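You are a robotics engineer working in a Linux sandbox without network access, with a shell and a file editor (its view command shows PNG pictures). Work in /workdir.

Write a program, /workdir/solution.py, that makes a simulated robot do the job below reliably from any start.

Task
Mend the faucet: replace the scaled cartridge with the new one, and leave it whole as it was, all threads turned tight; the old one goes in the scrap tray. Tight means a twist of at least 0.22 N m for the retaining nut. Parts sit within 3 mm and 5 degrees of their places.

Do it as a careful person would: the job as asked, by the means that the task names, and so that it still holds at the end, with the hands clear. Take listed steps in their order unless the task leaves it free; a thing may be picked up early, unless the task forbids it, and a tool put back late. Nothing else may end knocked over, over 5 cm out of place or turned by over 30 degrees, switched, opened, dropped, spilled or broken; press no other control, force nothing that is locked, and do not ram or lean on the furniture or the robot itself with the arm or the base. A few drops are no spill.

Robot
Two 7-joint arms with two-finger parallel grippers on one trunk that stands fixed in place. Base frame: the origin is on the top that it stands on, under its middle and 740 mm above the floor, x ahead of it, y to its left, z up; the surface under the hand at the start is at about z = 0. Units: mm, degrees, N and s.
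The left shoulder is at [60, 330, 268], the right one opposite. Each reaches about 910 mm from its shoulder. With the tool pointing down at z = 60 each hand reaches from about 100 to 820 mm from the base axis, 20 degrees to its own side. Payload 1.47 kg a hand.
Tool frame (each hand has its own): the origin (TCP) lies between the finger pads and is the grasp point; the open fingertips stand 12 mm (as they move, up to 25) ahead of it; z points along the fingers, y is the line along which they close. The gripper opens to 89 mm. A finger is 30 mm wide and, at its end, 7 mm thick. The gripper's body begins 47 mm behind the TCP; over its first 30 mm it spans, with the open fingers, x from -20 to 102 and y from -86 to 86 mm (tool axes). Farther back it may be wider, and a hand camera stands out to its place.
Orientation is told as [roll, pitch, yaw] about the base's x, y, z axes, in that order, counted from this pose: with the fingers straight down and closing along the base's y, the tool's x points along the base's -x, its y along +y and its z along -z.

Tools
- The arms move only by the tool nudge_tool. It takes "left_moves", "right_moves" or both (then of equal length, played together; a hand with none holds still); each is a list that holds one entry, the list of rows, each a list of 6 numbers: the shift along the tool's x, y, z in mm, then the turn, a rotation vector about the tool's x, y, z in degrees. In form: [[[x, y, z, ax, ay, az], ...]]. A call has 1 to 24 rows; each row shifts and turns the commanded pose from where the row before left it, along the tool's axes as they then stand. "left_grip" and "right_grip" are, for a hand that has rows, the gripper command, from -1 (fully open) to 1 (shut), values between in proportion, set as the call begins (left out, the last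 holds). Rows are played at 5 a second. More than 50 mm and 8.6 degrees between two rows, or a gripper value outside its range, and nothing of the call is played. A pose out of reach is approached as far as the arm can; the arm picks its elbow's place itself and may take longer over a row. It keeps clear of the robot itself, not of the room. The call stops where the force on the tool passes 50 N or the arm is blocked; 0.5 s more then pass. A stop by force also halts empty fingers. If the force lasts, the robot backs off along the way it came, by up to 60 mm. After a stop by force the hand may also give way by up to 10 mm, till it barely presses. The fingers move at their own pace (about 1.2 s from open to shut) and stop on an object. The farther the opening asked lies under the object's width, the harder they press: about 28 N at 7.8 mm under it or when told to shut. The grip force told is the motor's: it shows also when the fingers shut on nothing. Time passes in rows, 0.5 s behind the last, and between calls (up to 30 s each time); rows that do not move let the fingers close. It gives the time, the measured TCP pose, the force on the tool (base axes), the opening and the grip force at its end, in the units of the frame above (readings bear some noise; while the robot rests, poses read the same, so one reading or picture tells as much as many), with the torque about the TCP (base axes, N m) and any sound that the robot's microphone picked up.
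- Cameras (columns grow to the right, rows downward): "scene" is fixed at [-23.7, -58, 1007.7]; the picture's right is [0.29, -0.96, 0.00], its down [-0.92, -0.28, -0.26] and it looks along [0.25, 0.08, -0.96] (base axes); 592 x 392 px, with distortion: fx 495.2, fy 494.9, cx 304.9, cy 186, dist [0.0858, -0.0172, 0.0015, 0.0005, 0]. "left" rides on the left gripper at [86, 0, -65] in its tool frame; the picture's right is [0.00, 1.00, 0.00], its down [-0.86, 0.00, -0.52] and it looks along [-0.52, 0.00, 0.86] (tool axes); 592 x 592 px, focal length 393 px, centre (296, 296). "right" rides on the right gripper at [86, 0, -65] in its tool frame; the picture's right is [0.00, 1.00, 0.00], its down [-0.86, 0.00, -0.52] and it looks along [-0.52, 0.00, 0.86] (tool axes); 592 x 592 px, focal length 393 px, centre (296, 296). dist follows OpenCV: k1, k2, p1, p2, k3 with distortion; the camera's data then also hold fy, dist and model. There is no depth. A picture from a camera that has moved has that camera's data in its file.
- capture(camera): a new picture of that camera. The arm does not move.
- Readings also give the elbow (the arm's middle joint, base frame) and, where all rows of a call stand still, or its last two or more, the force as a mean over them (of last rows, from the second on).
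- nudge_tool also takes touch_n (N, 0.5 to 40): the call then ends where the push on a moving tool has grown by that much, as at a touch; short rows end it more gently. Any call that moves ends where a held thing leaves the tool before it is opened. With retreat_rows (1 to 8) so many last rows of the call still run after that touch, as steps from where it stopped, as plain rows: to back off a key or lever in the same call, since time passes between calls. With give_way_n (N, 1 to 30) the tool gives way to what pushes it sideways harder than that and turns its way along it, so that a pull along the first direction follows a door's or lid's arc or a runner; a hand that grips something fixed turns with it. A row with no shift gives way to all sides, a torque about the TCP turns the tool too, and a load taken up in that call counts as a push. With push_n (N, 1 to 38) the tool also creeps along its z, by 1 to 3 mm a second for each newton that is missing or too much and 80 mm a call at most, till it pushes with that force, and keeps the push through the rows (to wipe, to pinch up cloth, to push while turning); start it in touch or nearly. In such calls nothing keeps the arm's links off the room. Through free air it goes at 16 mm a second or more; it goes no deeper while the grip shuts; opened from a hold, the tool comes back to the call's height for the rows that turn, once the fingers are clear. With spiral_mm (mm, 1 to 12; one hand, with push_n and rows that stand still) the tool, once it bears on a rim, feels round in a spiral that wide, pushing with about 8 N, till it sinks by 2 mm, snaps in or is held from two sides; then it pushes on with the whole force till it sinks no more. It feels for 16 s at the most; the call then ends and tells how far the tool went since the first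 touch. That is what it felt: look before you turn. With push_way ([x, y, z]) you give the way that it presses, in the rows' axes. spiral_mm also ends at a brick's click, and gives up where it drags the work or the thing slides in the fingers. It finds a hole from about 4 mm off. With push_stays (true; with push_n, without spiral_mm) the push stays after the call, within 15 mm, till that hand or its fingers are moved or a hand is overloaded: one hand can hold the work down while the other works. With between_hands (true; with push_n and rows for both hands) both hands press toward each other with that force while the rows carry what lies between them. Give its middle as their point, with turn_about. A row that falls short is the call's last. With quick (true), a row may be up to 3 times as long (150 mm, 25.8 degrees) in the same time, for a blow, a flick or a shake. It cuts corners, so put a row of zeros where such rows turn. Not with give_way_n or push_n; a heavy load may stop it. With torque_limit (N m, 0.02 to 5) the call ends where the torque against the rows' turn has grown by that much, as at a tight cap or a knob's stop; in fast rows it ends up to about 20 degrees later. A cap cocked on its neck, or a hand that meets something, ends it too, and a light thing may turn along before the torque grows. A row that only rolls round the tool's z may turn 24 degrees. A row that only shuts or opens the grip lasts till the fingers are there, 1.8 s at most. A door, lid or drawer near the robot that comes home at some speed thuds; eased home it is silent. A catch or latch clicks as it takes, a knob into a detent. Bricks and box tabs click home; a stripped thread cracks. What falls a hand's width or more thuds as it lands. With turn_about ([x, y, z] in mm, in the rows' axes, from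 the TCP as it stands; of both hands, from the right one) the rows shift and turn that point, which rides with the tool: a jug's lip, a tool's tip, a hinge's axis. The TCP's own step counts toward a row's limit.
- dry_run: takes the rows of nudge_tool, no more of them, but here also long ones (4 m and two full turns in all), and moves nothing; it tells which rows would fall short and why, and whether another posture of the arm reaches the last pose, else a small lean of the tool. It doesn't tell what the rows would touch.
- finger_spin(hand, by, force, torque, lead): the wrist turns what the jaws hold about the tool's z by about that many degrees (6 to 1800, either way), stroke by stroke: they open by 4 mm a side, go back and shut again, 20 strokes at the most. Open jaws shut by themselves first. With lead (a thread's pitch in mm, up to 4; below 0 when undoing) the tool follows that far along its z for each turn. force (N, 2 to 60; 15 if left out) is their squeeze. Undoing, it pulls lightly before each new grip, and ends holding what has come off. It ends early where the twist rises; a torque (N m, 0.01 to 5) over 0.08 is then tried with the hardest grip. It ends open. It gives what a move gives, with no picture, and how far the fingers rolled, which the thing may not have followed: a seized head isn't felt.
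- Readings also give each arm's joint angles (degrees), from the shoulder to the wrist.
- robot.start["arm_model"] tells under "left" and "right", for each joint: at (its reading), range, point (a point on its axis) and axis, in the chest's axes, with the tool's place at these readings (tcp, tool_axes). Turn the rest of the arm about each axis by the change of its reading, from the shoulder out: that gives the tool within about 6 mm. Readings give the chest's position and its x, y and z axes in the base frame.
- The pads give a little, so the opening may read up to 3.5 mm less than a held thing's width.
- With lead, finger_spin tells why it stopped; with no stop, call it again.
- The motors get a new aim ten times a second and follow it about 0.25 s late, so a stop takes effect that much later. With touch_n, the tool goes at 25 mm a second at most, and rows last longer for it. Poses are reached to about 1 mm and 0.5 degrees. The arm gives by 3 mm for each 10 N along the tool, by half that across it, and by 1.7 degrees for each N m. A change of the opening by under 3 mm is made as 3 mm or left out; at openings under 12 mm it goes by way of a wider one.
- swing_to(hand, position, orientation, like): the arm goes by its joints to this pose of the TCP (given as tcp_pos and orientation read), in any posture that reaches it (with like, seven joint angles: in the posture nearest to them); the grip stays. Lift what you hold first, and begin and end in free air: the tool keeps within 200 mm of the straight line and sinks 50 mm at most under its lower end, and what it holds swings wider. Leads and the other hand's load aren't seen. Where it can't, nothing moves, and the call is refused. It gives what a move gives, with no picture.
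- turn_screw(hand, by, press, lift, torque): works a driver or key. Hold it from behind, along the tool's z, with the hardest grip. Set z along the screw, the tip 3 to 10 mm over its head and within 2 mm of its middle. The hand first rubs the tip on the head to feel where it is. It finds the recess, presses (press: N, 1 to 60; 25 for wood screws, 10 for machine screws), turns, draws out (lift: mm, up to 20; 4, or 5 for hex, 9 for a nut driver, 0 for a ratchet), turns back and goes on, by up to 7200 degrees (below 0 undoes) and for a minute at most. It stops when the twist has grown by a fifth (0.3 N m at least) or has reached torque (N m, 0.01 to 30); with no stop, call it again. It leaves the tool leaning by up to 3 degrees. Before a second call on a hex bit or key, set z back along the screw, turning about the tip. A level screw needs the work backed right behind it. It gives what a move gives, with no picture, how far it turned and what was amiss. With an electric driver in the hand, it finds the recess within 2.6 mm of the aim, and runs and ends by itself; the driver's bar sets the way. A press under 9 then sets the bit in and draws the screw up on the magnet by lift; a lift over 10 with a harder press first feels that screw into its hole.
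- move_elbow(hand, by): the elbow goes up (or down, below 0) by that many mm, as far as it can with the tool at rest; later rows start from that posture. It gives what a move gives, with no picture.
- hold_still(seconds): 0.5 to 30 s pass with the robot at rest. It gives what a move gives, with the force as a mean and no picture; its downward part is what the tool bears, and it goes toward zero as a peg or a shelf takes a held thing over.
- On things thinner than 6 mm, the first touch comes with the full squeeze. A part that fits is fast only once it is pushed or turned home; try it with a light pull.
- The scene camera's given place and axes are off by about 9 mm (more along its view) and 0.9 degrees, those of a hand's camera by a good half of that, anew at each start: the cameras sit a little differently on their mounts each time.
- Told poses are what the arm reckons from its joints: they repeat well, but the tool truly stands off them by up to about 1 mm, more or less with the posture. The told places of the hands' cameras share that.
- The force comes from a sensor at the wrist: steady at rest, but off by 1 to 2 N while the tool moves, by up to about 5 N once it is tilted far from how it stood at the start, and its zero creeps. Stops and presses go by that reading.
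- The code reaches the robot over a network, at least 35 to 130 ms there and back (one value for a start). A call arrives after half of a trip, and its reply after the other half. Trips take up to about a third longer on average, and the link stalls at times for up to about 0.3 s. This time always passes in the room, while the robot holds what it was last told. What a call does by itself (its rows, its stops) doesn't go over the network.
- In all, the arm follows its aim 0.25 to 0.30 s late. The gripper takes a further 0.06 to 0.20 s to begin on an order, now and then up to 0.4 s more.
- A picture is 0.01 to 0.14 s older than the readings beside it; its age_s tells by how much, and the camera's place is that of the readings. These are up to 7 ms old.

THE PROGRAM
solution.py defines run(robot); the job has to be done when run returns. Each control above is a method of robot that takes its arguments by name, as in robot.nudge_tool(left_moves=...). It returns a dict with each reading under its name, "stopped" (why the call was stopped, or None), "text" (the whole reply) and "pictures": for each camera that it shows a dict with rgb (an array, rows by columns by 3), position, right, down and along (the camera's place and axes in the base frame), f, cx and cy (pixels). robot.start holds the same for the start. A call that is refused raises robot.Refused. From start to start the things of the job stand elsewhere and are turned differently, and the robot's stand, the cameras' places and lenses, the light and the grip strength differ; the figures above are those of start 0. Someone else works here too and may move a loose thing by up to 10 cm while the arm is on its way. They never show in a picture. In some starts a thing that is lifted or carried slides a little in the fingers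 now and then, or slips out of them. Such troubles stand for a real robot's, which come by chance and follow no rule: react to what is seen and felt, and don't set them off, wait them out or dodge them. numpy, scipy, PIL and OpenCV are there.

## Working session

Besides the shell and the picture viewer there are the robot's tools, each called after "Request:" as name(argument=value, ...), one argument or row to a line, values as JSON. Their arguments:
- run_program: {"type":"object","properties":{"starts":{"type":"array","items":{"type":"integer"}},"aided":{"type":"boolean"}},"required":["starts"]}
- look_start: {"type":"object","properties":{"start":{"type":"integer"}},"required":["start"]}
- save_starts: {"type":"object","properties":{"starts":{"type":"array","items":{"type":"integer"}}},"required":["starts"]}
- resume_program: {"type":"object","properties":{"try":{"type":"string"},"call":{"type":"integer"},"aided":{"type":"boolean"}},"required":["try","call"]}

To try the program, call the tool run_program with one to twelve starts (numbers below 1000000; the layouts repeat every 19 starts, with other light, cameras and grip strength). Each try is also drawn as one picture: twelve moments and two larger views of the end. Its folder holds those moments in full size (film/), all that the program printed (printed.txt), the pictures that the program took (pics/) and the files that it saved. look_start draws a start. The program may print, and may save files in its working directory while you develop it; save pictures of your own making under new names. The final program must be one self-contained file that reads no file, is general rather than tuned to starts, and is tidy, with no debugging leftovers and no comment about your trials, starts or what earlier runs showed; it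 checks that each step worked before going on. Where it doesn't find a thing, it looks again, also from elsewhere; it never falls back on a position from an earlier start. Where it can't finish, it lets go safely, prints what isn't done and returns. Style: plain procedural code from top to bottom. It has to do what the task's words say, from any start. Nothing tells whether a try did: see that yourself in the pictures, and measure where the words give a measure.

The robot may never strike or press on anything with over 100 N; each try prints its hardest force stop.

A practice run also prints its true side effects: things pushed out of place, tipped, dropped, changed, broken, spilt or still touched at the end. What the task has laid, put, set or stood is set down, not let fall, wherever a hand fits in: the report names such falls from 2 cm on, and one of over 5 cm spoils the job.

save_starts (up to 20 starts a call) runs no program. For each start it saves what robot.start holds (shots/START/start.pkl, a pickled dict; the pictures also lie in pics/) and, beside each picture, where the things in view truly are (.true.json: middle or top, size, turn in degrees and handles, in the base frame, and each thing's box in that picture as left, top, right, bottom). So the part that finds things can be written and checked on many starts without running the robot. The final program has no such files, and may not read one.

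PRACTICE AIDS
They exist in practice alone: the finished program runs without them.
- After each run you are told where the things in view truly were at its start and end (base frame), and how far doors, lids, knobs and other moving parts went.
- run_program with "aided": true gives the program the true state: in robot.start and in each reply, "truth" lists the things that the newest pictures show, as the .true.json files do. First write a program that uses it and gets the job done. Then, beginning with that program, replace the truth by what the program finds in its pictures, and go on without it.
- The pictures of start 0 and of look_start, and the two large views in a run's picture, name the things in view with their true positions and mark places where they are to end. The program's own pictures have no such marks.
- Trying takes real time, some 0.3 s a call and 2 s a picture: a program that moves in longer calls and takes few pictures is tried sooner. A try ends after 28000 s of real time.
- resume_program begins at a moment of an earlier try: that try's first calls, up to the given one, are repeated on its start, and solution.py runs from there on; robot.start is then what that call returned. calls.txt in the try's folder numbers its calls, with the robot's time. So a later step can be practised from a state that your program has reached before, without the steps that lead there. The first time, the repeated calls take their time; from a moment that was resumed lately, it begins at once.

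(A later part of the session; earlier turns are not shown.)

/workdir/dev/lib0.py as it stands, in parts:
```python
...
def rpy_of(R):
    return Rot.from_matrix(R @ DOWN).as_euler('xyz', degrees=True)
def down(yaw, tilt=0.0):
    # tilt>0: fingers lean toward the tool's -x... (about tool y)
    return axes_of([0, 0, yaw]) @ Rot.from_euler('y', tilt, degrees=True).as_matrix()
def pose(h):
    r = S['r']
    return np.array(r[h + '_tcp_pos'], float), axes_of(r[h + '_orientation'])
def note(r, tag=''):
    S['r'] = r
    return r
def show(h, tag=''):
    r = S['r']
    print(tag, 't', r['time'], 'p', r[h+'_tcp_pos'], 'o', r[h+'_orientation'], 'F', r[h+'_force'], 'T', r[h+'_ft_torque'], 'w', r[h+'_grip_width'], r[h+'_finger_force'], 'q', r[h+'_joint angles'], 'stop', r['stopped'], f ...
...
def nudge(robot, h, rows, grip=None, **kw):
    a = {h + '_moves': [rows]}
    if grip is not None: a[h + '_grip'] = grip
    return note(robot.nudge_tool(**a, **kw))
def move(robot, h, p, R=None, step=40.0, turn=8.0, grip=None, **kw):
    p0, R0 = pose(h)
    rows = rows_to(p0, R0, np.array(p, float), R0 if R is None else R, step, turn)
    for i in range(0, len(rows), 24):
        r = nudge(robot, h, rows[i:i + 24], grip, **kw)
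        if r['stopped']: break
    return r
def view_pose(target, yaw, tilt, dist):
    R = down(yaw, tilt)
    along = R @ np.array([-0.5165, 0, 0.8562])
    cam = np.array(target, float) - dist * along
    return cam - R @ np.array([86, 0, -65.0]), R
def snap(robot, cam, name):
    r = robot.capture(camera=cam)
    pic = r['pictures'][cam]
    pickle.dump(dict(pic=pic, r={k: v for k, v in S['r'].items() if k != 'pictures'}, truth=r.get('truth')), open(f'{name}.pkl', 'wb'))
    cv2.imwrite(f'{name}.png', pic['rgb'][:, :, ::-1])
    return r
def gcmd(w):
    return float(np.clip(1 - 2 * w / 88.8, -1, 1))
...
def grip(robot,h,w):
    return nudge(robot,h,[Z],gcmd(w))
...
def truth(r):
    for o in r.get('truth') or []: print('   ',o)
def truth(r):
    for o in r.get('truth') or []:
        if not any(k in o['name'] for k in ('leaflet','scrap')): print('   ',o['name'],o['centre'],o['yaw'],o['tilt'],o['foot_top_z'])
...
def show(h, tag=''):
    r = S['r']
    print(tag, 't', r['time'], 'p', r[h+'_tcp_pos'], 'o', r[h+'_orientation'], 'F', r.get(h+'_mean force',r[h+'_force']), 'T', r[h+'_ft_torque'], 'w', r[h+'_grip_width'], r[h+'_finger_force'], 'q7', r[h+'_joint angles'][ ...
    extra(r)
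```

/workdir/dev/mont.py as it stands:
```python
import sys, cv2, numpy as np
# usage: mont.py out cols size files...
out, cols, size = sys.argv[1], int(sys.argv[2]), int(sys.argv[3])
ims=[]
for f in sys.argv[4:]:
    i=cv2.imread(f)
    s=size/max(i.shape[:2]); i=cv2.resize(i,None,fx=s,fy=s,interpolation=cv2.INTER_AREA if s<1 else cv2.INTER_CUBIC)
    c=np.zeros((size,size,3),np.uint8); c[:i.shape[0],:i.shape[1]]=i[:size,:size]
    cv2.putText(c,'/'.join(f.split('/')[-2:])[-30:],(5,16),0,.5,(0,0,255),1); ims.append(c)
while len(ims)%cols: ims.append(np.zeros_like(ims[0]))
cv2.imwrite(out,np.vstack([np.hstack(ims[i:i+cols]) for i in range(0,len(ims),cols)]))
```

```bash
cd /workdir; r=$(ls -d runs/* | tail -1); cat $r/printed.txt | cut -c1-330; tail -1 $r/calls.txt; python3 dev/mont.py dev/m.png 4 480 $r/a?.png
```

```text
 t 46.3 p [202.4, 0.4, 200.1] o [-0.2, 0.2, 19.9] F [0.0, 0.0, 0.1] T [0.0, 0.01, 0.0] w 88.4 0.1 q7 -97.8
 t 47.9 p [203.1, 0.6, 113.9] o [0.3, 0.1, 20.2] F [0.1, -0.1, 0.3] T [0.01, 0.01, 0.0] w 65.7 0.1 q7 -96.2
shut t 49.8 p [203.1, 0.4, 114.1] o [0.2, 0.1, 20.2] F [0.05, -0.16, 0.33] T [0.02, 0.0, 0.0] w 45.2 26.7 q7 -96.2
   >> heard: pop
 t 51.0 p [203.1, 0.4, 114.1] o [0.2, 0.1, 20.2] F [0.01, -0.13, 0.41] T [0.03, 0.0, 0.0] w 45.2 27.0 q7 -96.2
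    cartridge [229.0, 243.0, 37.0] -45.0 0 [0.0, 74.0]
    retaining nut [203.0, 0.0, 91.0] -70.0 0 [80.0, 102.0]
    dome cover [203.0, 0.0, 97.0] -70.0 0 [88.0, 106.0]
    faucet lever [342.0, 91.0, 12.0] -70.0 0 [0.0, 24.0]
    scaled cartridge [203.0, 1.0, 83.0] -70.0 0 [46.0, 120.0]
turn t 52.3 p [203.0, 0.4, 114.1] o [0.2, 0.1, 22.2] F [-0.03, 0.02, 0.26] T [0.01, 0.01, 0.0] w 45.2 27.0 q7 -94.2
turn t 53.5 p [203.0, 0.4, 114.1] o [0.2, 0.1, 24.2] F [-0.01, -0.1, 0.12] T [0.01, 0.0, 0.0] w 45.2 27.4 q7 -92.3
turn t 54.7 p [203.0, 0.4, 114.1] o [0.2, 0.1, 26.5] F [-0.03, 0.04, 0.2] T [0.0, 0.01, 0.0] w 45.2 27.0 q7 -90.1
turn t 55.9 p [203.0, 0.4, 114.1] o [0.2, 0.1, 28.4] F [0.11, -0.07, 0.17] T [0.01, 0.01, 0.0] w 45.2 27.4 q7 -88.2
turn t 57.1 p [203.1, 0.5, 114.1] o [0.2, 0.1, 30.4] F [0.1, 0.0, 0.17] T [0.0, 0.01, 0.0] w 45.2 26.8 q7 -86.3
turn t 58.2 p [203.0, 0.5, 114.0] o [0.2, 0.1, 32.1] F [-0.05, -0.03, 0.25] T [0.03, 0.01, 0.0] w 45.2 26.8 q7 -84.7
turn t 59.6 p [203.5, 0.7, 114.1] o [0.2, -0.1, 62.2] F [-0.07, 0.09, 0.21] T [-0.01, -0.01, 0.0] w 45.2 27.3 q7 -55.2
turn t 61.0 p [203.2, -0.1, 113.9] o [0.1, -0.2, 92.4] F [0.26, -0.01, -0.02] T [0.01, 0.03, 0.0] w 45.2 27.3 q7 -25.7
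turn t 62.4 p [203.5, 0.1, 114.0] o [-0.2, -0.2, 122.4] F [-0.12, 0.21, 0.38] T [-0.03, -0.01, 0.0] w 45.2 27.4 q7 3.7
turn t 63.8 p [203.6, 0.1, 114.1] o [-0.1, -0.2, 152.3] F [-0.06, 0.06, 0.09] T [0.0, 0.0, 0.0] w 45.2 27.9 q7 32.4
turn t 65.2 p [203.4, -0.0, 114.1] o [-0.3, 0.1, -177.7] F [0.02, 0.08, 0.21] T [0.0, 0.02, 0.0] w 45.2 27.8 q7 61.8
turn t 66.6 p [203.5, -0.1, 114.1] o [-0.3, 0.1, -147.9] F [0.11, 0.09, 0.05] T [-0.02, -0.01, 0.01] w 45.2 26.9 q7 90.3
    cartridge [229.0, 243.0, 37.0] -45.0 0 [0.0, 74.0]
    retaining nut [203.0, 0.0, 91.0] -70.0 0 [80.0, 102.0]
    dome cover [204.0, 0.0, 97.0] 122.0 0 [88.0, 106.0]
    faucet lever [342.0, 91.0, 12.0] -70.0 0 [0.0, 24.0]
    scaled cartridge [203.0, 1.0, 83.0] -70.0 0 [46.0, 120.0]
spin t 85.1 p [204.6, -0.2, 120.6] o [-0.5, 0.0, -147.6] F [-0.1, -0.1, -0.2] T [0.01, -0.01, -0.01] w 45.2 27.5 q7 86.5
   >> fingers rolled: -180.0
   >> strokes: 3
   >> stopped: it has come off its thread and is still held
    cartridge [229.0, 243.0, 37.0] -45.0 0 [0.0, 74.0]
    retaining nut [203.0, 0.0, 91.0] -70.0 0 [80.0, 102.0]
    dome cover [203.0, -1.0, 104.0] -57.0 0 [95.0, 113.0]
    faucet lever [342.0, 91.0, 12.0] -70.0 0 [0.0, 24.0]
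    scaled cartridge [203.0, 1.0, 83.0] -70.0 0 [46.0, 120.0]
spin t 105.4 p [202.4, -0.4, 126.5] o [-0.1, 0.8, -47.5] F [0.1, -0.1, -0.4] T [0.01, 0.02, -0.01] w 46.5 26.7 q7 172.2
   >> fingers rolled: -280.0
   >> strokes: 3
   >> stopped: it has come off its thread and is still held
    cartridge [229.0, 243.0, 37.0] -45.0 0 [0.0, 74.0]
    retaining nut [203.0, 0.0, 91.0] -70.0 0 [80.0, 102.0]
    dome cover [203.0, -1.0, 104.0] -130.0 1 [94.0, 113.0]
    faucet lever [342.0, 91.0, 12.0] -70.0 0 [0.0, 24.0]
    scaled cartridge [203.0, 1.0, 83.0] -70.0 0 [46.0, 120.0]
59 105.5 s capture
```

View /workdir/dev/m.png

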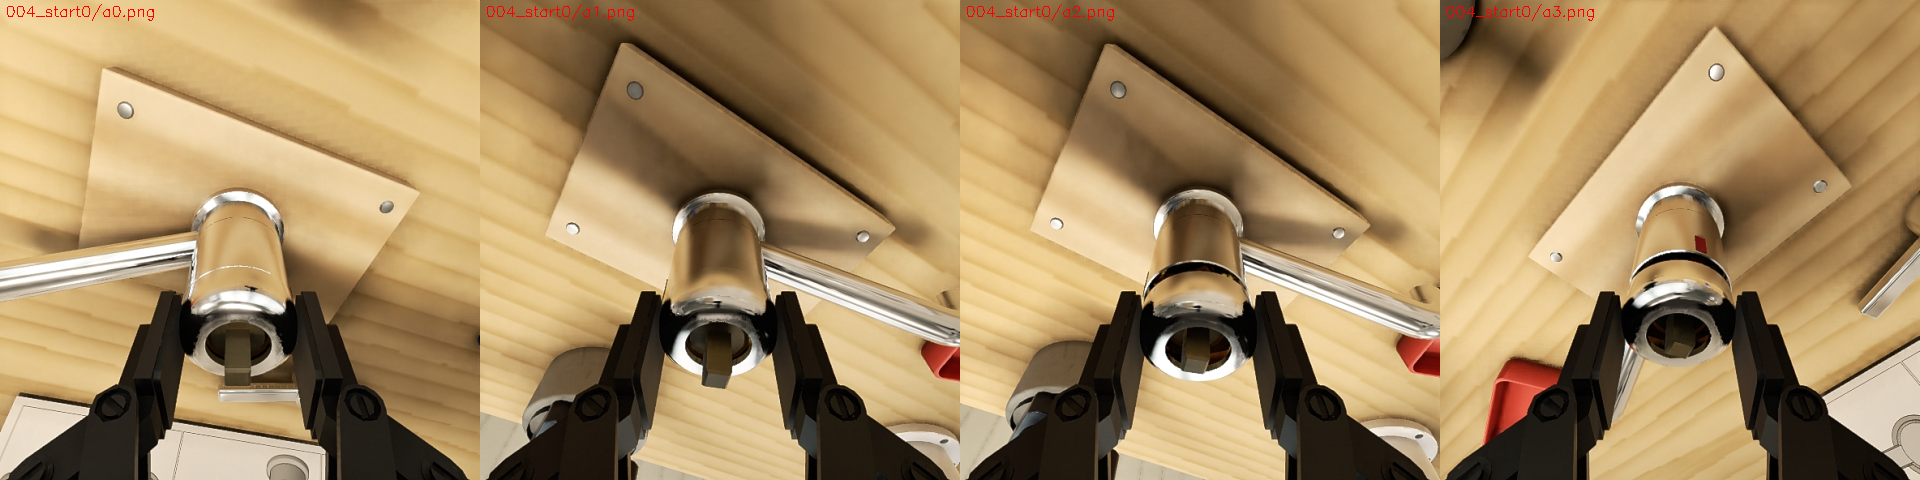

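```bash
cd /workdir; cat > dev/e3.py <<'E'
def run(robot):
    note(robot.start)
    h='left'
    F=np.array([203,0,0.])
    move(robot,h,F+[0,0,200],down(20)); show(h)
    move(robot,h,F+[0,0,114],down(20),step=20,grip=gcmd(65)); show(h)
    grip(robot,h,50); show(h,'50')
    grip(robot,h,30); show(h,'shut')
    for i in range(6):
        r=nudge(robot,h,[[0,0,-1,0,0,0],Z,Z]); show(h,'up')
    move(robot,h,F+[0,0,170],down(20),step=10); show(h)
    move(robot,h,[350,-60,170],down(20)); show(h)
    move(robot,h,[350,-60,36],down(20)); show(h)
    r=nudge(robot,h,[[0,0,1,0,0,0]]*14,touch_n=3); show(h,'touch')
    grip(robot,h,60); show(h)
    move(robot,h,[350,-60,100],down(20),grip=-1); show(h)
    truth(snap(robot,h,'a0'))
    move(robot,h,[350,-60,200],down(20)); show(h)
    for k,(T,yaw,tilt,d) in enumerate([(F+[0,0,100],20,0,160),(F+[0,0,100],20,31,150),(F+[0,0,90],60,-30,150),(F+[0,0,100],110,0,150)]):
        p,R=view_pose(T,yaw,tilt,d)
        move(robot,h,p,R); show(h)
        truth(snap(robot,h,f'b{k}'))
    move(robot,h,F+[0,0,200],down(110)); show(h)
E
cat dev/lib0.py dev/e3.py > solution.py
```

```text
(no output)
```

Request:
resume_program(
  try="003_start0",
  call=37,
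  aided=true,
)

```text
start 0: the program ran to its end; ended at 80 s after 27 calls; force stops 0; side effects: none; picture: runs/005_start0/film.png
truly, at the start (base frame, mm): cartridge middle [229.0, 243.0, 37.0], turned -45.0 degrees; dome cover middle [203.0, 0.0, 97.0], turned -70.0 degrees; faucet lever middle [214.0, -32.0, 119.0], turned -70.0 degrees; faucet scrap top [253.0, -255.0, 4.0], turned -70.0 degrees; leaflet middle [531.0, 85.0, 133.0], turned -87.0 degrees; scrap tray middle [253.0, -255.0, 13.0], turned -70.0 degrees
truly, at the end (base frame, mm): cartridge middle [229.0, 243.0, 37.0], turned -45.0 degrees; retaining nut middle [203.0, 0.0, 91.0], turned -70.0 degrees; dome cover middle [351.0, -60.0, 9.0], turned -70.0 degrees; faucet lever middle [342.0, 91.0, 12.0], turned -70.0 degrees; scaled cartridge middle [203.0, 1.0, 83.0], turned -70.0 degrees; faucet scrap top [253.0, -255.0, 4.0], turned -70.0 degrees; scrap tray middle [253.0, -255.0, 13.0], turned -70.0 degrees; leaflet middle [531.0, 85.0, 133.0], turned -87.0 degrees
-0.1] T [-0.01, 0.0, 0.0] w 45.2 28.3 q7 -104.3
touch t 67.1 p [351.3, -60.0, 25.9] o [-0.1, -0.1, 20.1] F [0.1, 0.2, 0.3] T [0.01, 0.02, 0.01] w 45.2 27.5 q7 -103.9
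   >> stopped in row 14 (left hand): the force on the tool changed by as much as was asked; the commanded pose now lies on the row's line, as far along as the tool got
 t 68.3 p [351.3, -60.0, 25.8] o [-0.1, -0.1, 20.1] F [0.13, 0.09, 0.14] T [0.01, 0.02, 0.01] w 59.7 0.0 q7 -104.0
 t 69.4 p [349.1, -60.6, 100.7] o [0.0, 0.2, 19.6] F [0.0, 0.2, 0.2] T [-0.02, 0.01, 0.01] w 88.8 0.1 q7 -105.6
    dome cover [351.0, -60.0, 9.0] -70.0 0 [0.0, 18.0]
    faucet lever [342.0, 91.0, 12.0] -70.0 0 [0.0, 24.0]
    scaled cartridge [203.0, 1.0, 83.0] -70.0 0 [46.0, 120.0]
 t 70.7 p [350.3, -59.4, 199.1] o [0.0, 0.0, 20.0] F [0.1, -0.1, -0.2] T [0.03, 0.01, 0.0] w 88.4 0.1 q7 -106.2
 t 72.2 p [205.8, 1.3, 172.1] o [-0.1, -0.2, 20.0] F [0.1, 0.2, 0.0] T [-0.02, 0.02, -0.01] w 88.8 0.1 q7 -98.2
    cartridge [229.0, 243.0, 37.0] -45.0 0 [0.0, 74.0]
    retaining nut [203.0, 0.0, 91.0] -70.0 0 [80.0, 102.0]
    dome cover [351.0, -60.0, 9.0] -70.0 0 [0.0, 18.0]
    faucet lever [342.0, 91.0, 12.0] -70.0 0 [0.0, 24.0]
    scaled cartridge [203.0, 1.0, 83.0] -70.0 0 [46.0, 120.0]
 t 73.6 p [241.2, 13.2, 149.9] o [0.1, 31.2, 20.0] F [-0.1, 0.4, 0.2] T [-0.03, -0.01, 0.05] w 88.8 0.0 q7 -133.0
    retaining nut [203.0, 0.0, 91.0] -70.0 0 [80.0, 102.0]
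    dome cover [351.0, -60.0, 9.0] -70.0 0 [0.0, 18.0]
    faucet lever [342.0, 91.0, 12.0] -70.0 0 [0.0, 24.0]
    scaled cartridge [203.0, 1.0, 83.0] -70.0 0 [46.0, 120.0]
 t 76.5 p [191.1, -21.5, 149.5] o [0.1, -30.0, 60.1] F [0.1, 0.0, -0.1] T [0.0, 0.02, 0.0] w 88.8 0.0 q7 -28.4
    cartridge [229.0, 243.0, 37.0] -45.0 0 [0.0, 74.0]
    retaining nut [203.0, 0.0, 91.0] -70.0 0 [80.0, 102.0]
    dome cover [351.0, -60.0, 9.0] -70.0 0 [0.0, 18.0]
    faucet lever [342.0, 91.0, 12.0] -70.0 0 [0.0, 24.0]
    scaled cartridge [203.0, 1.0, 83.0] -70.0 0 [46.0, 120.0]
 t 78.8 p [200.4, 9.0, 162.8] o [-0.3, 0.0, 109.9] F [0.2, 0.0, -0.3] T [0.0, 0.03, 0.0] w 88.4 0.1 q7 -7.7
    cartridge [229.0, 243.0, 37.0] -45.0 0 [0.0, 74.0]
    retaining nut [203.0, 0.0, 91.0] -70.0 0 [80.0, 102.0]
    dome cover [351.0, -60.0, 9.0] -70.0 0 [0.0, 18.0]
    faucet lever [342.0, 91.0, 12.0] -70.0 0 [0.0, 24.0]
    scaled cartridge [203.0, 1.0, 83.0] -70.0 0 [46.0, 120.0]
 t 79.6 p [202.0, -0.5, 200.2] o [0.3, 0.0, 109.9] F [0.3, 0.0, -0.1] T [0.02, 0.04, -0.01] w 88.4 0.0 q7 -8.1
```

```bash
cd /workdir; r=$(ls -d runs/* | tail -1); head -32 $r/printed.txt | cut -c1-330; tail -1 $r/calls.txt; python3 dev/mont.py dev/m.png 3 592 $r/a?.png $r/b?.png
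```

```text
 t 46.3 p [202.9, 0.5, 200.0] o [-0.2, 0.2, 20.1] F [0.1, 0.0, 0.2] T [0.01, 0.02, 0.0] w 88.4 0.1 q7 -97.7
 t 47.9 p [203.2, -0.1, 113.6] o [0.3, 0.2, 20.1] F [0.1, 0.0, 0.2] T [-0.01, 0.0, 0.0] w 65.7 0.0 q7 -96.4
50 t 49.1 p [202.8, 0.4, 113.4] o [0.3, -0.3, 20.1] F [0.11, 0.05, 0.14] T [0.0, 0.02, 0.0] w 49.5 0.1 q7 -95.7
shut t 50.5 p [202.8, 0.3, 113.6] o [0.3, -0.3, 20.1] F [0.12, -0.22, 0.47] T [0.0, 0.02, 0.0] w 45.2 28.2 q7 -95.7
   >> heard: pop
up t 51.6 p [202.9, 0.5, 114.9] o [0.3, -0.3, 20.1] F [0.05, 0.02, 1.04] T [0.01, 0.01, 0.0] w 45.2 27.9 q7 -95.8
up t 52.8 p [202.8, 0.4, 116.1] o [0.3, -0.3, 20.1] F [0.17, -0.31, -0.27] T [-0.01, 0.0, 0.0] w 45.2 28.1 q7 -95.8
up t 54.0 p [202.8, 0.5, 116.9] o [0.2, -0.3, 20.1] F [0.06, 0.05, -0.21] T [-0.01, 0.0, 0.0] w 45.2 27.8 q7 -95.8
up t 55.2 p [203.0, 0.3, 117.9] o [0.2, -0.3, 20.1] F [0.03, 0.11, -0.18] T [-0.01, 0.01, 0.0] w 45.2 28.2 q7 -95.8
up t 56.4 p [202.9, 0.3, 118.9] o [0.2, -0.3, 20.1] F [0.05, 0.08, -0.13] T [-0.02, 0.01, 0.0] w 45.2 28.1 q7 -95.9
up t 57.6 p [202.9, 0.3, 119.6] o [0.2, -0.3, 20.1] F [0.07, 0.11, -0.16] T [-0.01, 0.02, 0.0] w 45.2 27.7 q7 -95.9
 t 59.4 p [203.0, -0.4, 170.2] o [0.2, 0.2, 20.1] F [0.0, 0.2, -0.3] T [-0.03, 0.0, 0.0] w 45.2 27.9 q7 -97.3
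 t 61.5 p [349.0, -60.2, 169.9] o [-0.1, -0.1, 20.1] F [0.1, 0.0, -0.2] T [0.0, 0.01, 0.0] w 45.2 28.1 q7 -105.6
 t 63.7 p [351.3, -60.1, 36.5] o [-0.1, -0.1, 20.1] F [0.0, 0.1, -0.1] T [-0.01, 0.0, 0.0] w 45.2 28.3 q7 -104.3
touch t 67.1 p [351.3, -60.0, 25.9] o [-0.1, -0.1, 20.1] F [0.1, 0.2, 0.3] T [0.01, 0.02, 0.01] w 45.2 27.5 q7 -103.9
   >> stopped in row 14 (left hand): the force on the tool changed by as much as was asked; the commanded pose now lies on the row's line, as far along as the tool got
 t 68.3 p [351.3, -60.0, 25.8] o [-0.1, -0.1, 20.1] F [0.13, 0.09, 0.14] T [0.01, 0.02, 0.01] w 59.7 0.0 q7 -104.0
 t 69.4 p [349.1, -60.6, 100.7] o [0.0, 0.2, 19.6] F [0.0, 0.2, 0.2] T [-0.02, 0.01, 0.01] w 88.8 0.1 q7 -105.6
    dome cover [351.0, -60.0, 9.0] -70.0 0 [0.0, 18.0]
    faucet lever [342.0, 91.0, 12.0] -70.0 0 [0.0, 24.0]
    scaled cartridge [203.0, 1.0, 83.0] -70.0 0 [46.0, 120.0]
 t 70.7 p [350.3, -59.4, 199.1] o [0.0, 0.0, 20.0] F [0.1, -0.1, -0.2] T [0.03, 0.01, 0.0] w 88.4 0.1 q7 -106.2
 t 72.2 p [205.8, 1.3, 172.1] o [-0.1, -0.2, 20.0] F [0.1, 0.2, 0.0] T [-0.02, 0.02, -0.01] w 88.8 0.1 q7 -98.2
    cartridge [229.0, 243.0, 37.0] -45.0 0 [0.0, 74.0]
    retaining nut [203.0, 0.0, 91.0] -70.0 0 [80.0, 102.0]
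    dome cover [351.0, -60.0, 9.0] -70.0 0 [0.0, 18.0]
    faucet lever [342.0, 91.0, 12.0] -70.0 0 [0.0, 24.0]
    scaled cartridge [203.0, 1.0, 83.0] -70.0 0 [46.0, 120.0]
 t 73.6 p [241.2, 13.2, 149.9] o [0.1, 31.2, 20.0] F [-0.1, 0.4, 0.2] T [-0.03, -0.01, 0.05] w 88.8 0.0 q7 -133.0
    retaining nut [203.0, 0.0, 91.0] -70.0 0 [80.0, 102.0]
    dome cover [351.0, -60.0, 9.0] -70.0 0 [0.0, 18.0]
    faucet lever [342.0, 91.0, 12.0] -70.0 0 [0.0, 24.0]
64 79.6 s nudge_tool
```

View /workdir/dev/m.png

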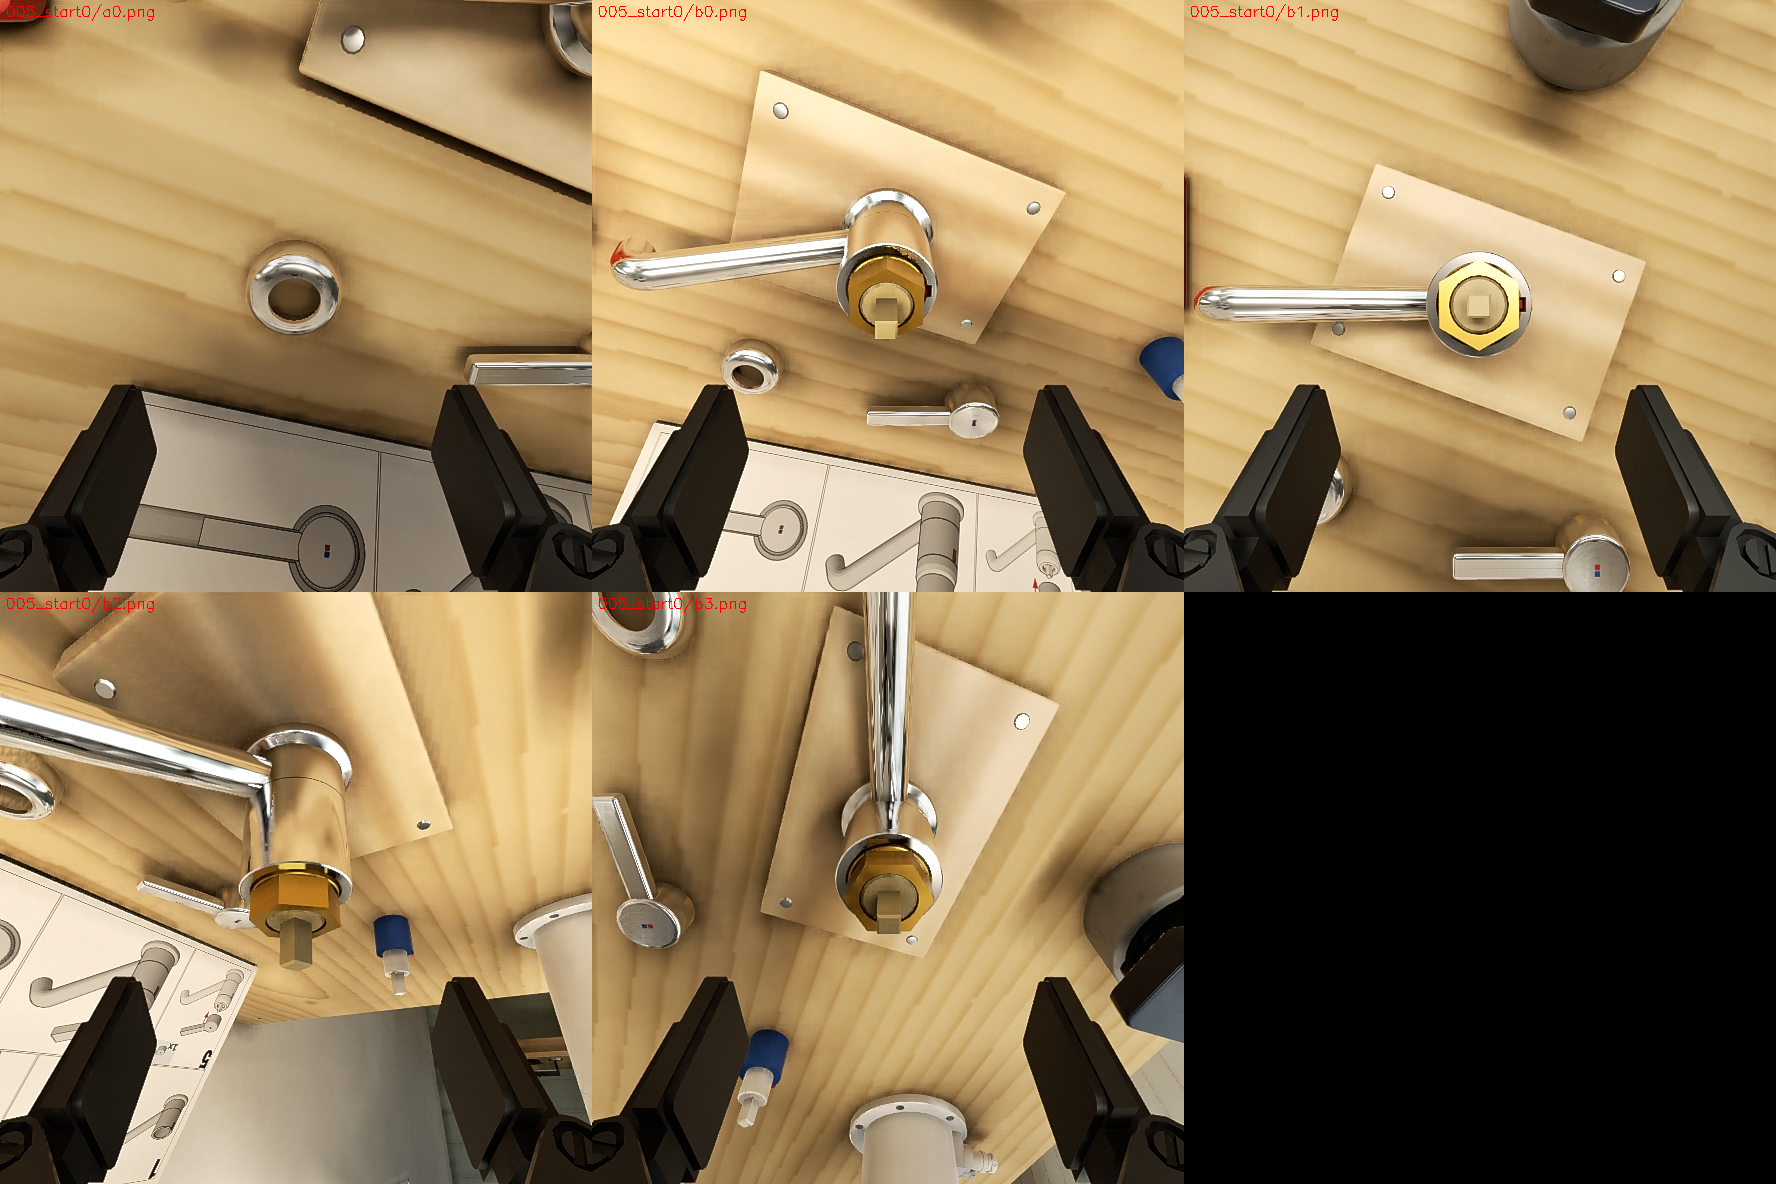

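```bash
cd /workdir; cat > dev/e4.py <<'E'
def run(robot):
    note(robot.start)
    h='left'
    F=np.array([203,0,0.])
    move(robot,h,F+[0,0,160],down(20)); show(h)
    move(robot,h,F+[0,0,116],down(20),step=20,grip=gcmd(50)); show(h)
    grip(robot,h,0); show(h,'shut')
    truth(snap(robot,h,'a0'))
    for i in range(12):
        r=nudge(robot,h,[[0,0,0,0,0,-1],Z,Z]); show(h,'turn')
    r=nudge(robot,h,[[0,0,0,0,0,-12]]*4+[Z,Z]); show(h,'turn')
    for k in range(4):
        for i in range(3):
            r=nudge(robot,h,[[0,0,-0.15,0,0,-15]]*4+[Z,Z]); show(h,'turn')
        r=nudge(robot,h,[[0,0,-2,0,0,0],Z,Z]); show(h,'pull')
        free=r['left_mean force'][2]>-1.5
        if free: break
        r=nudge(robot,h,[[0,0,2,0,0,0],Z,Z]); show(h,'back')
        grip(robot,h,46); 
        truth(snap(robot,h,f'a{k+1}'))
        r=nudge(robot,h,[[0,0,0,0,0,20]]*9); show(h,'rewind')
        grip(robot,h,0); show(h,'shut')
    for i in range(6):
        r=nudge(robot,h,[[0,0,-2,0,0,0],Z,Z]); show(h,'pull')
        if r['left_mean force'][2]<-5: break
    truth(snap(robot,h,'a5'))
E
cat dev/lib0.py dev/e4.py > solution.py
```

```text
(no output)
```

Request:
resume_program(
  try="005_start0",
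  call=64,
  aided=true,
)

```text
start 0: the program ran to its end; ended at 156 s after 55 calls; force stops 0; side effects: faucet nut is still touched; picture: runs/006_start0/film.png
truly, at the start (base frame, mm): cartridge middle [229.0, 243.0, 37.0], turned -45.0 degrees; dome cover middle [203.0, 0.0, 97.0], turned -70.0 degrees; faucet lever middle [214.0, -32.0, 119.0], turned -70.0 degrees; faucet scrap top [253.0, -255.0, 4.0], turned -70.0 degrees; leaflet middle [531.0, 85.0, 133.0], turned -87.0 degrees; scrap tray middle [253.0, -255.0, 13.0], turned -70.0 degrees
truly, at the end (base frame, mm): cartridge middle [229.0, 243.0, 37.0], turned -45.0 degrees; retaining nut middle [203.0, 0.0, 94.0], turned -10.0 degrees; dome cover middle [351.0, -60.0, 9.0], turned -70.0 degrees; faucet lever middle [342.0, 91.0, 12.0], turned -70.0 degrees; scaled cartridge middle [203.0, 1.0, 83.0], turned -70.0 degrees; faucet scrap top [253.0, -255.0, 4.0], turned -70.0 degrees; scrap tray middle [253.0, -255.0, 13.0], turned -70.0 degrees; leaflet middle [531.0, 85.0, 133.0], turned -87.0 degrees
2, 140.1] F [0.5, -0.77, 0.04] T [0.27, 0.14, 0.03] w 32.0 28.1 q7 22.7
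turn t 131.3 p [203.0, 0.2, 118.9] o [0.0, 0.3, -159.9] F [-0.03, 1.25, -0.05] T [0.25, 0.1, 0.02] w 32.0 27.6 q7 81.9
turn t 133.1 p [202.7, 0.4, 119.3] o [0.1, 0.2, -100.0] F [-0.16, 3.05, -2.0] T [0.21, 0.12, -0.02] w 32.0 27.7 q7 139.5
pull t 134.2 p [202.7, 0.4, 119.3] o [0.1, 0.1, -100.0] F [0.82, 1.36, -7.91] T [0.17, 0.1, 0.01] w 32.0 27.2 q7 139.5
back t 135.4 p [202.8, 0.5, 119.3] o [0.1, 0.1, -100.0] F [-1.1, 4.71, -3.83] T [0.2, 0.12, 0.03] w 32.0 27.5 q7 139.5
    retaining nut [203.0, 0.0, 93.0] 171.0 0 [82.0, 104.0]
    dome cover [351.0, -60.0, 9.0] -70.0 0 [0.0, 18.0]
    faucet lever [342.0, 91.0, 12.0] -70.0 0 [0.0, 24.0]
    scaled cartridge [203.0, 1.0, 83.0] -70.0 0 [46.0, 120.0]
rewind t 139.9 p [203.0, -0.7, 119.5] o [-0.3, 0.1, 80.0] F [0.2, -0.3, -0.2] T [0.04, 0.04, 0.0] w 46.5 0.0 q7 -35.6
shut t 141.3 p [202.5, -0.6, 119.6] o [-0.2, 0.1, 80.1] F [-1.0, 0.09, 0.4] T [0.05, 0.1, -0.03] w 32.0 27.8 q7 -35.6
turn t 143.1 p [203.0, -0.5, 119.9] o [-0.2, 0.2, 140.1] F [0.22, -0.31, -0.14] T [0.04, 0.05, 0.0] w 32.0 28.3 q7 22.9
turn t 144.9 p [203.0, 0.0, 119.9] o [-0.1, 0.4, -159.8] F [0.23, 0.79, 0.04] T [0.27, 0.13, 0.02] w 32.0 27.6 q7 82.1
turn t 146.7 p [202.7, 0.3, 120.2] o [-0.1, 0.3, -99.9] F [-0.39, 2.29, -0.53] T [0.21, 0.12, -0.03] w 32.0 27.7 q7 139.5
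pull t 147.9 p [202.7, 0.3, 120.2] o [-0.1, 0.3, -99.9] F [0.63, 0.88, -6.45] T [0.2, 0.12, 0.01] w 32.0 27.9 q7 139.5
back t 149.1 p [202.7, 0.3, 120.2] o [-0.1, 0.3, -99.9] F [-1.11, 4.35, -2.25] T [0.23, 0.15, 0.01] w 32.0 27.4 q7 139.5
    retaining nut [203.0, 0.0, 94.0] -10.0 0 [83.0, 105.0]
    dome cover [351.0, -60.0, 9.0] -70.0 0 [0.0, 18.0]
    faucet lever [342.0, 91.0, 12.0] -70.0 0 [0.0, 24.0]
    scaled cartridge [203.0, 1.0, 83.0] -70.0 0 [46.0, 120.0]
rewind t 153.2 p [202.5, -0.2, 120.4] o [-0.5, 0.2, 79.9] F [0.3, -0.2, 0.0] T [0.03, 0.05, 0.0] w 46.5 0.0 q7 -35.7
shut t 154.3 p [202.4, -0.5, 121.1] o [-0.5, 0.2, 79.9] F [-1.0, 0.1, 0.37] T [0.02, 0.09, -0.02] w 32.0 28.2 q7 -35.7
pull t 155.5 p [202.4, -0.5, 121.2] o [-0.5, 0.2, 79.9] F [0.45, -2.31, -5.41] T [-0.01, 0.05, -0.02] w 32.0 27.6 q7 -35.7
    cartridge [229.0, 243.0, 37.0] -45.0 0 [0.0, 74.0]
    retaining nut [203.0, 0.0, 94.0] -10.0 0 [83.0, 105.0]
    dome cover [351.0, -60.0, 9.0] -70.0 0 [0.0, 18.0]
    faucet lever [342.0, 91.0, 12.0] -70.0 0 [0.0, 24.0]
    scaled cartridge [203.0, 1.0, 83.0] -70.0 0 [46.0, 120.0]
```

```bash
cd /workdir; r=$(ls -d runs/* | tail -1); grep -v "dome\|lever\|  cartridge" $r/printed.txt | cut -c1-330; tail -1 $r/calls.txt; python3 dev/mont.py dev/m.png 3 400 $r/a?.png
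```

```text
 t 82.6 p [203.9, 0.1, 160.4] o [0.3, 0.1, 20.1] F [0.0, 0.0, 0.0] T [0.0, 0.0, 0.0] w 88.8 0.1 q7 -94.3
 t 83.8 p [203.0, -0.5, 115.8] o [-0.2, 0.0, 20.1] F [0.0, 0.0, 0.1] T [-0.01, 0.0, 0.0] w 49.5 0.1 q7 -93.9
shut t 85.2 p [202.9, 0.1, 116.0] o [-0.2, 0.0, 20.2] F [-0.14, 0.68, 0.42] T [0.05, 0.02, -0.02] w 32.0 28.0 q7 -94.0
    retaining nut [203.0, 0.0, 91.0] -70.0 0 [80.0, 102.0]
    scaled cartridge [203.0, 1.0, 83.0] -70.0 0 [46.0, 120.0]
turn t 86.5 p [202.9, 0.1, 116.0] o [-0.2, 0.0, 21.1] F [-0.66, 3.34, 1.35] T [0.0, 0.01, -0.03] w 32.0 27.3 q7 -93.0
turn t 87.7 p [202.9, 0.1, 116.0] o [-0.2, 0.0, 22.1] F [-0.62, 3.4, 1.43] T [-0.02, 0.02, -0.05] w 32.0 27.9 q7 -92.1
turn t 88.8 p [202.9, 0.1, 116.0] o [-0.2, 0.0, 23.1] F [-0.76, 3.43, 1.42] T [-0.02, -0.03, -0.05] w 32.0 27.2 q7 -91.1
turn t 90.0 p [202.9, 0.1, 116.0] o [-0.1, 0.0, 24.1] F [-0.83, 3.35, 1.43] T [-0.03, 0.02, 0.01] w 32.0 28.0 q7 -90.1
turn t 91.2 p [202.9, 0.1, 116.0] o [-0.1, 0.0, 25.1] F [-1.01, 3.3, 1.36] T [-0.03, 0.02, -0.02] w 32.0 27.8 q7 -89.1
turn t 92.4 p [202.9, 0.1, 116.0] o [-0.1, 0.0, 26.1] F [-1.15, 3.25, 1.28] T [-0.05, 0.04, -0.02] w 32.0 28.1 q7 -88.1
turn t 93.6 p [202.9, 0.1, 116.0] o [-0.1, 0.0, 27.1] F [-1.27, 3.05, 1.28] T [-0.04, 0.02, 0.02] w 32.0 27.7 q7 -87.1
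turn t 94.8 p [202.8, 0.1, 116.0] o [-0.1, 0.0, 28.2] F [-1.33, 3.13, 1.24] T [-0.04, 0.04, 0.01] w 32.0 28.1 q7 -86.1
turn t 96.0 p [202.8, 0.1, 116.1] o [-0.1, 0.0, 29.3] F [-1.36, 3.17, 1.27] T [-0.05, 0.04, -0.02] w 32.0 28.1 q7 -85.0
turn t 97.2 p [202.8, 0.1, 116.1] o [-0.1, 0.0, 30.0] F [-1.41, 3.16, 1.23] T [-0.02, -0.01, -0.03] w 32.0 27.5 q7 -84.3
turn t 98.3 p [202.8, 0.1, 116.1] o [-0.1, 0.0, 31.0] F [-1.38, 3.13, 1.28] T [-0.04, 0.0, 0.03] w 32.0 27.5 q7 -83.3
turn t 99.5 p [202.8, 0.1, 116.1] o [-0.1, 0.0, 32.1] F [-1.34, 3.14, 1.23] T [-0.01, 0.0, 0.03] w 32.0 28.2 q7 -82.2
turn t 101.3 p [202.7, 0.2, 116.3] o [-0.1, 0.0, 80.4] F [-1.1, 3.11, 1.11] T [0.0, -0.01, -0.04] w 32.0 27.7 q7 -35.0
turn t 103.1 p [202.5, 0.1, 116.5] o [-0.1, 0.0, 140.1] F [-0.88, 2.72, 1.08] T [0.26, 0.1, -0.03] w 32.0 28.2 q7 23.1
turn t 104.9 p [202.4, -0.1, 116.8] o [-0.1, 0.0, -159.9] F [-0.55, 3.19, 0.8] T [0.24, 0.14, -0.01] w 32.0 28.2 q7 82.1
turn t 106.7 p [202.5, -0.1, 117.0] o [0.0, -0.1, -99.7] F [0.69, -1.38, -3.05] T [0.23, 0.13, 0.03] w 32.0 27.8 q7 140.0
pull t 107.9 p [202.5, -0.1, 117.0] o [0.1, -0.1, -99.8] F [1.4, -2.9, -5.68] T [0.17, 0.11, -0.03] w 32.0 28.2 q7 139.9
back t 109.1 p [202.5, -0.1, 117.0] o [0.1, -0.2, -99.8] F [0.74, -1.61, -3.25] T [0.19, 0.12, 0.03] w 32.0 28.1 q7 139.8
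    retaining nut [203.0, 0.0, 92.0] 170.0 0 [81.0, 103.0]
    scaled cartridge [203.0, 1.0, 83.0] -70.0 0 [46.0, 120.0]
rewind t 112.7 p [202.8, -0.6, 117.7] o [-0.4, 0.4, 80.0] F [0.3, -0.2, -0.1] T [0.02, 0.05, 0.0] w 46.5 0.0 q7 -35.7
shut t 113.9 p [202.6, -0.2, 117.6] o [-0.2, 0.1, 80.0] F [-0.6, 1.02, 0.28] T [-0.04, 0.05, -0.02] w 32.0 27.7 q7 -35.6
turn t 115.7 p [202.8, -0.2, 117.8] o [-0.2, 0.2, 140.2] F [0.52, 0.01, 0.2] T [0.02, 0.02, 0.01] w 32.0 28.3 q7 24.1
turn t 117.5 p [202.8, 0.1, 118.0] o [-0.1, 0.3, -159.9] F [-0.41, 2.0, 1.27] T [0.25, 0.16, 0.03] w 32.0 27.8 q7 82.3
turn t 119.3 p [202.8, 0.2, 118.2] o [-0.1, 0.3, -99.9] F [-1.1, 3.11, 1.47] T [0.22, 0.12, 0.03] w 32.0 27.5 q7 139.9
pull t 120.5 p [202.8, 0.3, 118.2] o [-0.1, 0.2, -100.1] F [0.03, 1.51, -4.76] T [0.15, 0.18, -0.01] w 32.0 28.0 q7 139.7
back t 121.7 p [202.8, 0.3, 118.2] o [-0.1, 0.2, -100.1] F [-1.35, 4.49, -1.01] T [0.21, 0.15, 0.0] w 32.0 27.6 q7 139.6
    retaining nut [203.0, 0.0, 93.0] -10.0 0 [82.0, 104.0]
    scaled cartridge [203.0, 1.0, 83.0] -70.0 0 [46.0, 120.0]
rewind t 126.2 p [203.2, -0.2, 118.1] o [-0.1, 0.1, 79.9] F [0.3, -0.1, -0.3] T [0.01, 0.04, 0.0] w 46.5 0.0 q7 -35.9
shut t 127.7 p [202.6, -0.4, 118.3] o [-0.1, 0.1, 80.1] F [-1.33, 0.07, 0.08] T [0.0, 0.08, 0.0] w 32.0 27.9 q7 -35.7
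turn t 129.5 p [202.9, -0.2, 118.7] o [-0.1, 0.2, 140.1] F [0.5, -0.77, 0.04] T [0.27, 0.14, 0.03] w 32.0 28.1 q7 22.7
turn t 131.3 p [203.0, 0.2, 118.9] o [0.0, 0.3, -159.9] F [-0.03, 1.25, -0.05] T [0.25, 0.1, 0.02] w 32.0 27.6 q7 81.9
turn t 133.1 p [202.7, 0.4, 119.3] o [0.1, 0.2, -100.0] F [-0.16, 3.05, -2.0] T [0.21, 0.12, -0.02] w 32.0 27.7 q7 139.5
pull t 134.2 p [202.7, 0.4, 119.3] o [0.1, 0.1, -100.0] F [0.82, 1.36, -7.91] T [0.17, 0.1, 0.01] w 32.0 27.2 q7 139.5
back t 135.4 p [202.8, 0.5, 119.3] o [0.1, 0.1, -100.0] F [-1.1, 4.71, -3.83] T [0.2, 0.12, 0.03] w 32.0 27.5 q7 139.5
    retaining nut [203.0, 0.0, 93.0] 171.0 0 [82.0, 104.0]
    scaled cartridge [203.0, 1.0, 83.0] -70.0 0 [46.0, 120.0]
rewind t 139.9 p [203.0, -0.7, 119.5] o [-0.3, 0.1, 80.0] F [0.2, -0.3, -0.2] T [0.04, 0.04, 0.0] w 46.5 0.0 q7 -35.6
shut t 141.3 p [202.5, -0.6, 119.6] o [-0.2, 0.1, 80.1] F [-1.0, 0.09, 0.4] T [0.05, 0.1, -0.03] w 32.0 27.8 q7 -35.6
turn t 143.1 p [203.0, -0.5, 119.9] o [-0.2, 0.2, 140.1] F [0.22, -0.31, -0.14] T [0.04, 0.05, 0.0] w 32.0 28.3 q7 22.9
turn t 144.9 p [203.0, 0.0, 119.9] o [-0.1, 0.4, -159.8] F [0.23, 0.79, 0.04] T [0.27, 0.13, 0.02] w 32.0 27.6 q7 82.1
turn t 146.7 p [202.7, 0.3, 120.2] o [-0.1, 0.3, -99.9] F [-0.39, 2.29, -0.53] T [0.21, 0.12, -0.03] w 32.0 27.7 q7 139.5
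pull t 147.9 p [202.7, 0.3, 120.2] o [-0.1, 0.3, -99.9] F [0.63, 0.88, -6.45] T [0.2, 0.12, 0.01] w 32.0 27.9 q7 139.5
back t 149.1 p [202.7, 0.3, 120.2] o [-0.1, 0.3, -99.9] F [-1.11, 4.35, -2.25] T [0.23, 0.15, 0.01] w 32.0 27.4 q7 139.5
    retaining nut [203.0, 0.0, 94.0] -10.0 0 [83.0, 105.0]
    scaled cartridge [203.0, 1.0, 83.0] -70.0 0 [46.0, 120.0]
rewind t 153.2 p [202.5, -0.2, 120.4] o [-0.5, 0.2, 79.9] F [0.3, -0.2, 0.0] T [0.03, 0.05, 0.0] w 46.5 0.0 q7 -35.7
shut t 154.3 p [202.4, -0.5, 121.1] o [-0.5, 0.2, 79.9] F [-1.0, 0.1, 0.37] T [0.02, 0.09, -0.02] w 32.0 28.2 q7 -35.7
pull t 155.5 p [202.4, -0.5, 121.2] o [-0.5, 0.2, 79.9] F [0.45, -2.31, -5.41] T [-0.01, 0.05, -0.02] w 32.0 27.6 q7 -35.7
    retaining nut [203.0, 0.0, 94.0] -10.0 0 [83.0, 105.0]
    scaled cartridge [203.0, 1.0, 83.0] -70.0 0 [46.0, 120.0]
119 155.6 s capture
```

```bash
cd /workdir; cat > dev/e5.py <<'E'
def run(robot):
    note(robot.start)
    h='left'
    F=np.array([203,0,0.])
    r=nudge(robot,h,[[0,0,2,0,0,0],Z,Z]); show(h,'back')
    for k in range(6):
        r=note(robot.finger_spin(hand=h,by=-360,lead=-1.5)); show(h,'spin')
        truth(snap(robot,h,f'a{k}'))
        if 'come off' in r['text']: break
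    r=nudge(robot,h,[[0,0,-5,0,0,0]]*10); show(h,'up')
    p,R=pose(h); yaw=rpy_of(R)[2]
    truth(snap(robot,h,f'b0'))
    move(robot,h,[300,-130,p[2]],down(yaw)); show(h)
    move(robot,h,[300,-130,48],down(yaw)); show(h)
    r=nudge(robot,h,[[0,0,1,0,0,0]]*20,touch_n=3); show(h,'touch')
    grip(robot,h,60); show(h)
    move(robot,h,[300,-130,100],down(yaw),grip=-1); show(h)
    truth(snap(robot,h,'b1'))
    move(robot,h,[300,-130,200],down(yaw)); show(h)
    move(robot,h,F+[0,0,200],down(110)); show(h)
    for k,(T,yaw,tilt,d) in enumerate([(F+[0,0,100],110,0,150),(F+[0,0,100],20,31,150)]):
        p,R=view_pose(T,yaw,tilt,d)
        move(robot,h,p,R); show(h)
        truth(snap(robot,h,f'b{k+2}'))
    move(robot,h,F+[0,0,180],down(20)); show(h)
E
cat dev/lib0.py dev/e5.py > solution.py
```

```text
(no output)
```

Request:
resume_program(
  try="006_start0",
  call=119,
  aided=true,
)

```text
start 0: the program ran to its end; ended at 418 s after 28 calls; force stops 0; side effects: none; picture: runs/007_start0/film.png
truly, at the start (base frame, mm): cartridge middle [229.0, 243.0, 37.0], turned -45.0 degrees; dome cover middle [203.0, 0.0, 97.0], turned -70.0 degrees; faucet lever middle [214.0, -32.0, 119.0], turned -70.0 degrees; faucet scrap top [253.0, -255.0, 4.0], turned -70.0 degrees; leaflet middle [531.0, 85.0, 133.0], turned -87.0 degrees; scrap tray middle [253.0, -255.0, 13.0], turned -70.0 degrees
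truly, at the end (base frame, mm): cartridge middle [229.0, 243.0, 37.0], turned -45.0 degrees; retaining nut middle [203.0, 0.0, 95.0], turned -14.0 degrees; dome cover middle [351.0, -60.0, 9.0], turned -70.0 degrees; faucet lever middle [342.0, 91.0, 12.0], turned -70.0 degrees; scaled cartridge middle [203.0, 2.0, 83.0], turned -65.0 degrees; faucet scrap top [253.0, -255.0, 4.0], turned -70.0 degrees; scrap tray middle [253.0, -255.0, 13.0], turned -70.0 degrees; leaflet middle [531.0, 85.0, 133.0], turned -87.0 degrees
1.0, 12.0] -70.0 0 [0.0, 24.0]
    scaled cartridge [203.0, 2.0, 83.0] -65.0 0 [46.0, 120.0]
up t 397.8 p [202.8, 0.4, 182.3] o [-0.1, 0.1, -120.6] F [0.2, -0.2, -0.4] T [0.03, 0.04, -0.01] w 18.8 0.1 q7 109.6
    cartridge [229.0, 243.0, 37.0] -45.0 0 [0.0, 74.0]
    retaining nut [203.0, 0.0, 95.0] -14.0 0 [84.0, 106.0]
    dome cover [351.0, -60.0, 9.0] -70.0 0 [0.0, 18.0]
    faucet lever [342.0, 91.0, 12.0] -70.0 0 [0.0, 24.0]
    scaled cartridge [203.0, 2.0, 83.0] -65.0 0 [46.0, 120.0]
 t 399.5 p [300.3, -130.4, 182.2] o [-0.3, 0.2, -120.6] F [0.4, 0.1, 0.1] T [-0.02, 0.06, 0.0] w 18.8 0.0 q7 133.0
 t 401.0 p [299.4, -130.0, 47.7] o [0.0, 0.1, -120.6] F [0.4, -0.2, -0.2] T [0.02, 0.06, -0.01] w 18.8 0.1 q7 141.4
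touch t 404.3 p [300.9, -130.3, 37.3] o [0.0, 0.0, -120.6] F [0.6, 0.2, 0.2] T [0.0, 0.07, -0.01] w 18.8 0.1 q7 142.8
   >> stopped in row 13 (left hand): the force on the tool changed by as much as was asked; the commanded pose now lies on the row's line, as far along as the tool got
 t 405.9 p [304.8, -129.7, 38.3] o [0.1, -0.5, -120.7] F [4.03, 0.2, 0.35] T [-0.01, 0.29, -0.16] w 58.7 0.0 q7 141.9
 t 407.0 p [294.3, -130.9, 99.1] o [0.4, 0.5, -120.4] F [-0.1, -0.1, 0.3] T [0.0, 0.0, -0.01] w 88.8 0.1 q7 139.3
    cartridge [229.0, 243.0, 37.0] -45.0 0 [0.0, 74.0]
    dome cover [351.0, -60.0, 9.0] -70.0 0 [0.0, 18.0]
 t 408.3 p [300.8, -129.4, 199.5] o [-0.2, -0.3, -120.9] F [0.2, 0.3, -0.3] T [-0.04, 0.03, -0.01] w 88.8 0.1 q7 130.4
 t 412.3 p [202.5, -1.0, 199.9] o [-0.3, 0.1, 110.3] F [0.1, 0.1, -0.1] T [-0.01, 0.02, 0.0] w 88.8 0.1 q7 -17.2
 t 413.1 p [200.3, 7.9, 164.5] o [0.2, 0.0, 109.9] F [0.1, -0.1, -0.1] T [0.02, 0.02, 0.0] w 88.8 0.0 q7 -18.9
    cartridge [229.0, 243.0, 37.0] -45.0 0 [0.0, 74.0]
    retaining nut [203.0, 0.0, 95.0] -14.0 0 [84.0, 106.0]
    dome cover [351.0, -60.0, 9.0] -70.0 0 [0.0, 18.0]
    faucet lever [342.0, 91.0, 12.0] -70.0 0 [0.0, 24.0]
    scaled cartridge [203.0, 2.0, 83.0] -65.0 0 [46.0, 120.0]
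 t 416.2 p [241.3, 13.7, 149.4] o [0.3, 30.9, 20.2] F [0.3, -0.1, 0.0] T [0.01, 0.02, -0.01] w 88.8 0.0 q7 -133.2
    cartridge [229.0, 243.0, 37.0] -45.0 0 [0.0, 74.0]
    retaining nut [203.0, 0.0, 95.0] -14.0 0 [84.0, 106.0]
    dome cover [351.0, -60.0, 9.0] -70.0 0 [0.0, 18.0]
    faucet lever [342.0, 91.0, 12.0] -70.0 0 [0.0, 24.0]
    scaled cartridge [203.0, 2.0, 83.0] -65.0 0 [46.0, 120.0]
 t 417.7 p [202.5, 0.1, 180.4] o [-0.2, 0.0, 20.3] F [0.1, 0.0, -0.2] T [0.0, 0.03, 0.0] w 88.8 0.1 q7 -101.5
```

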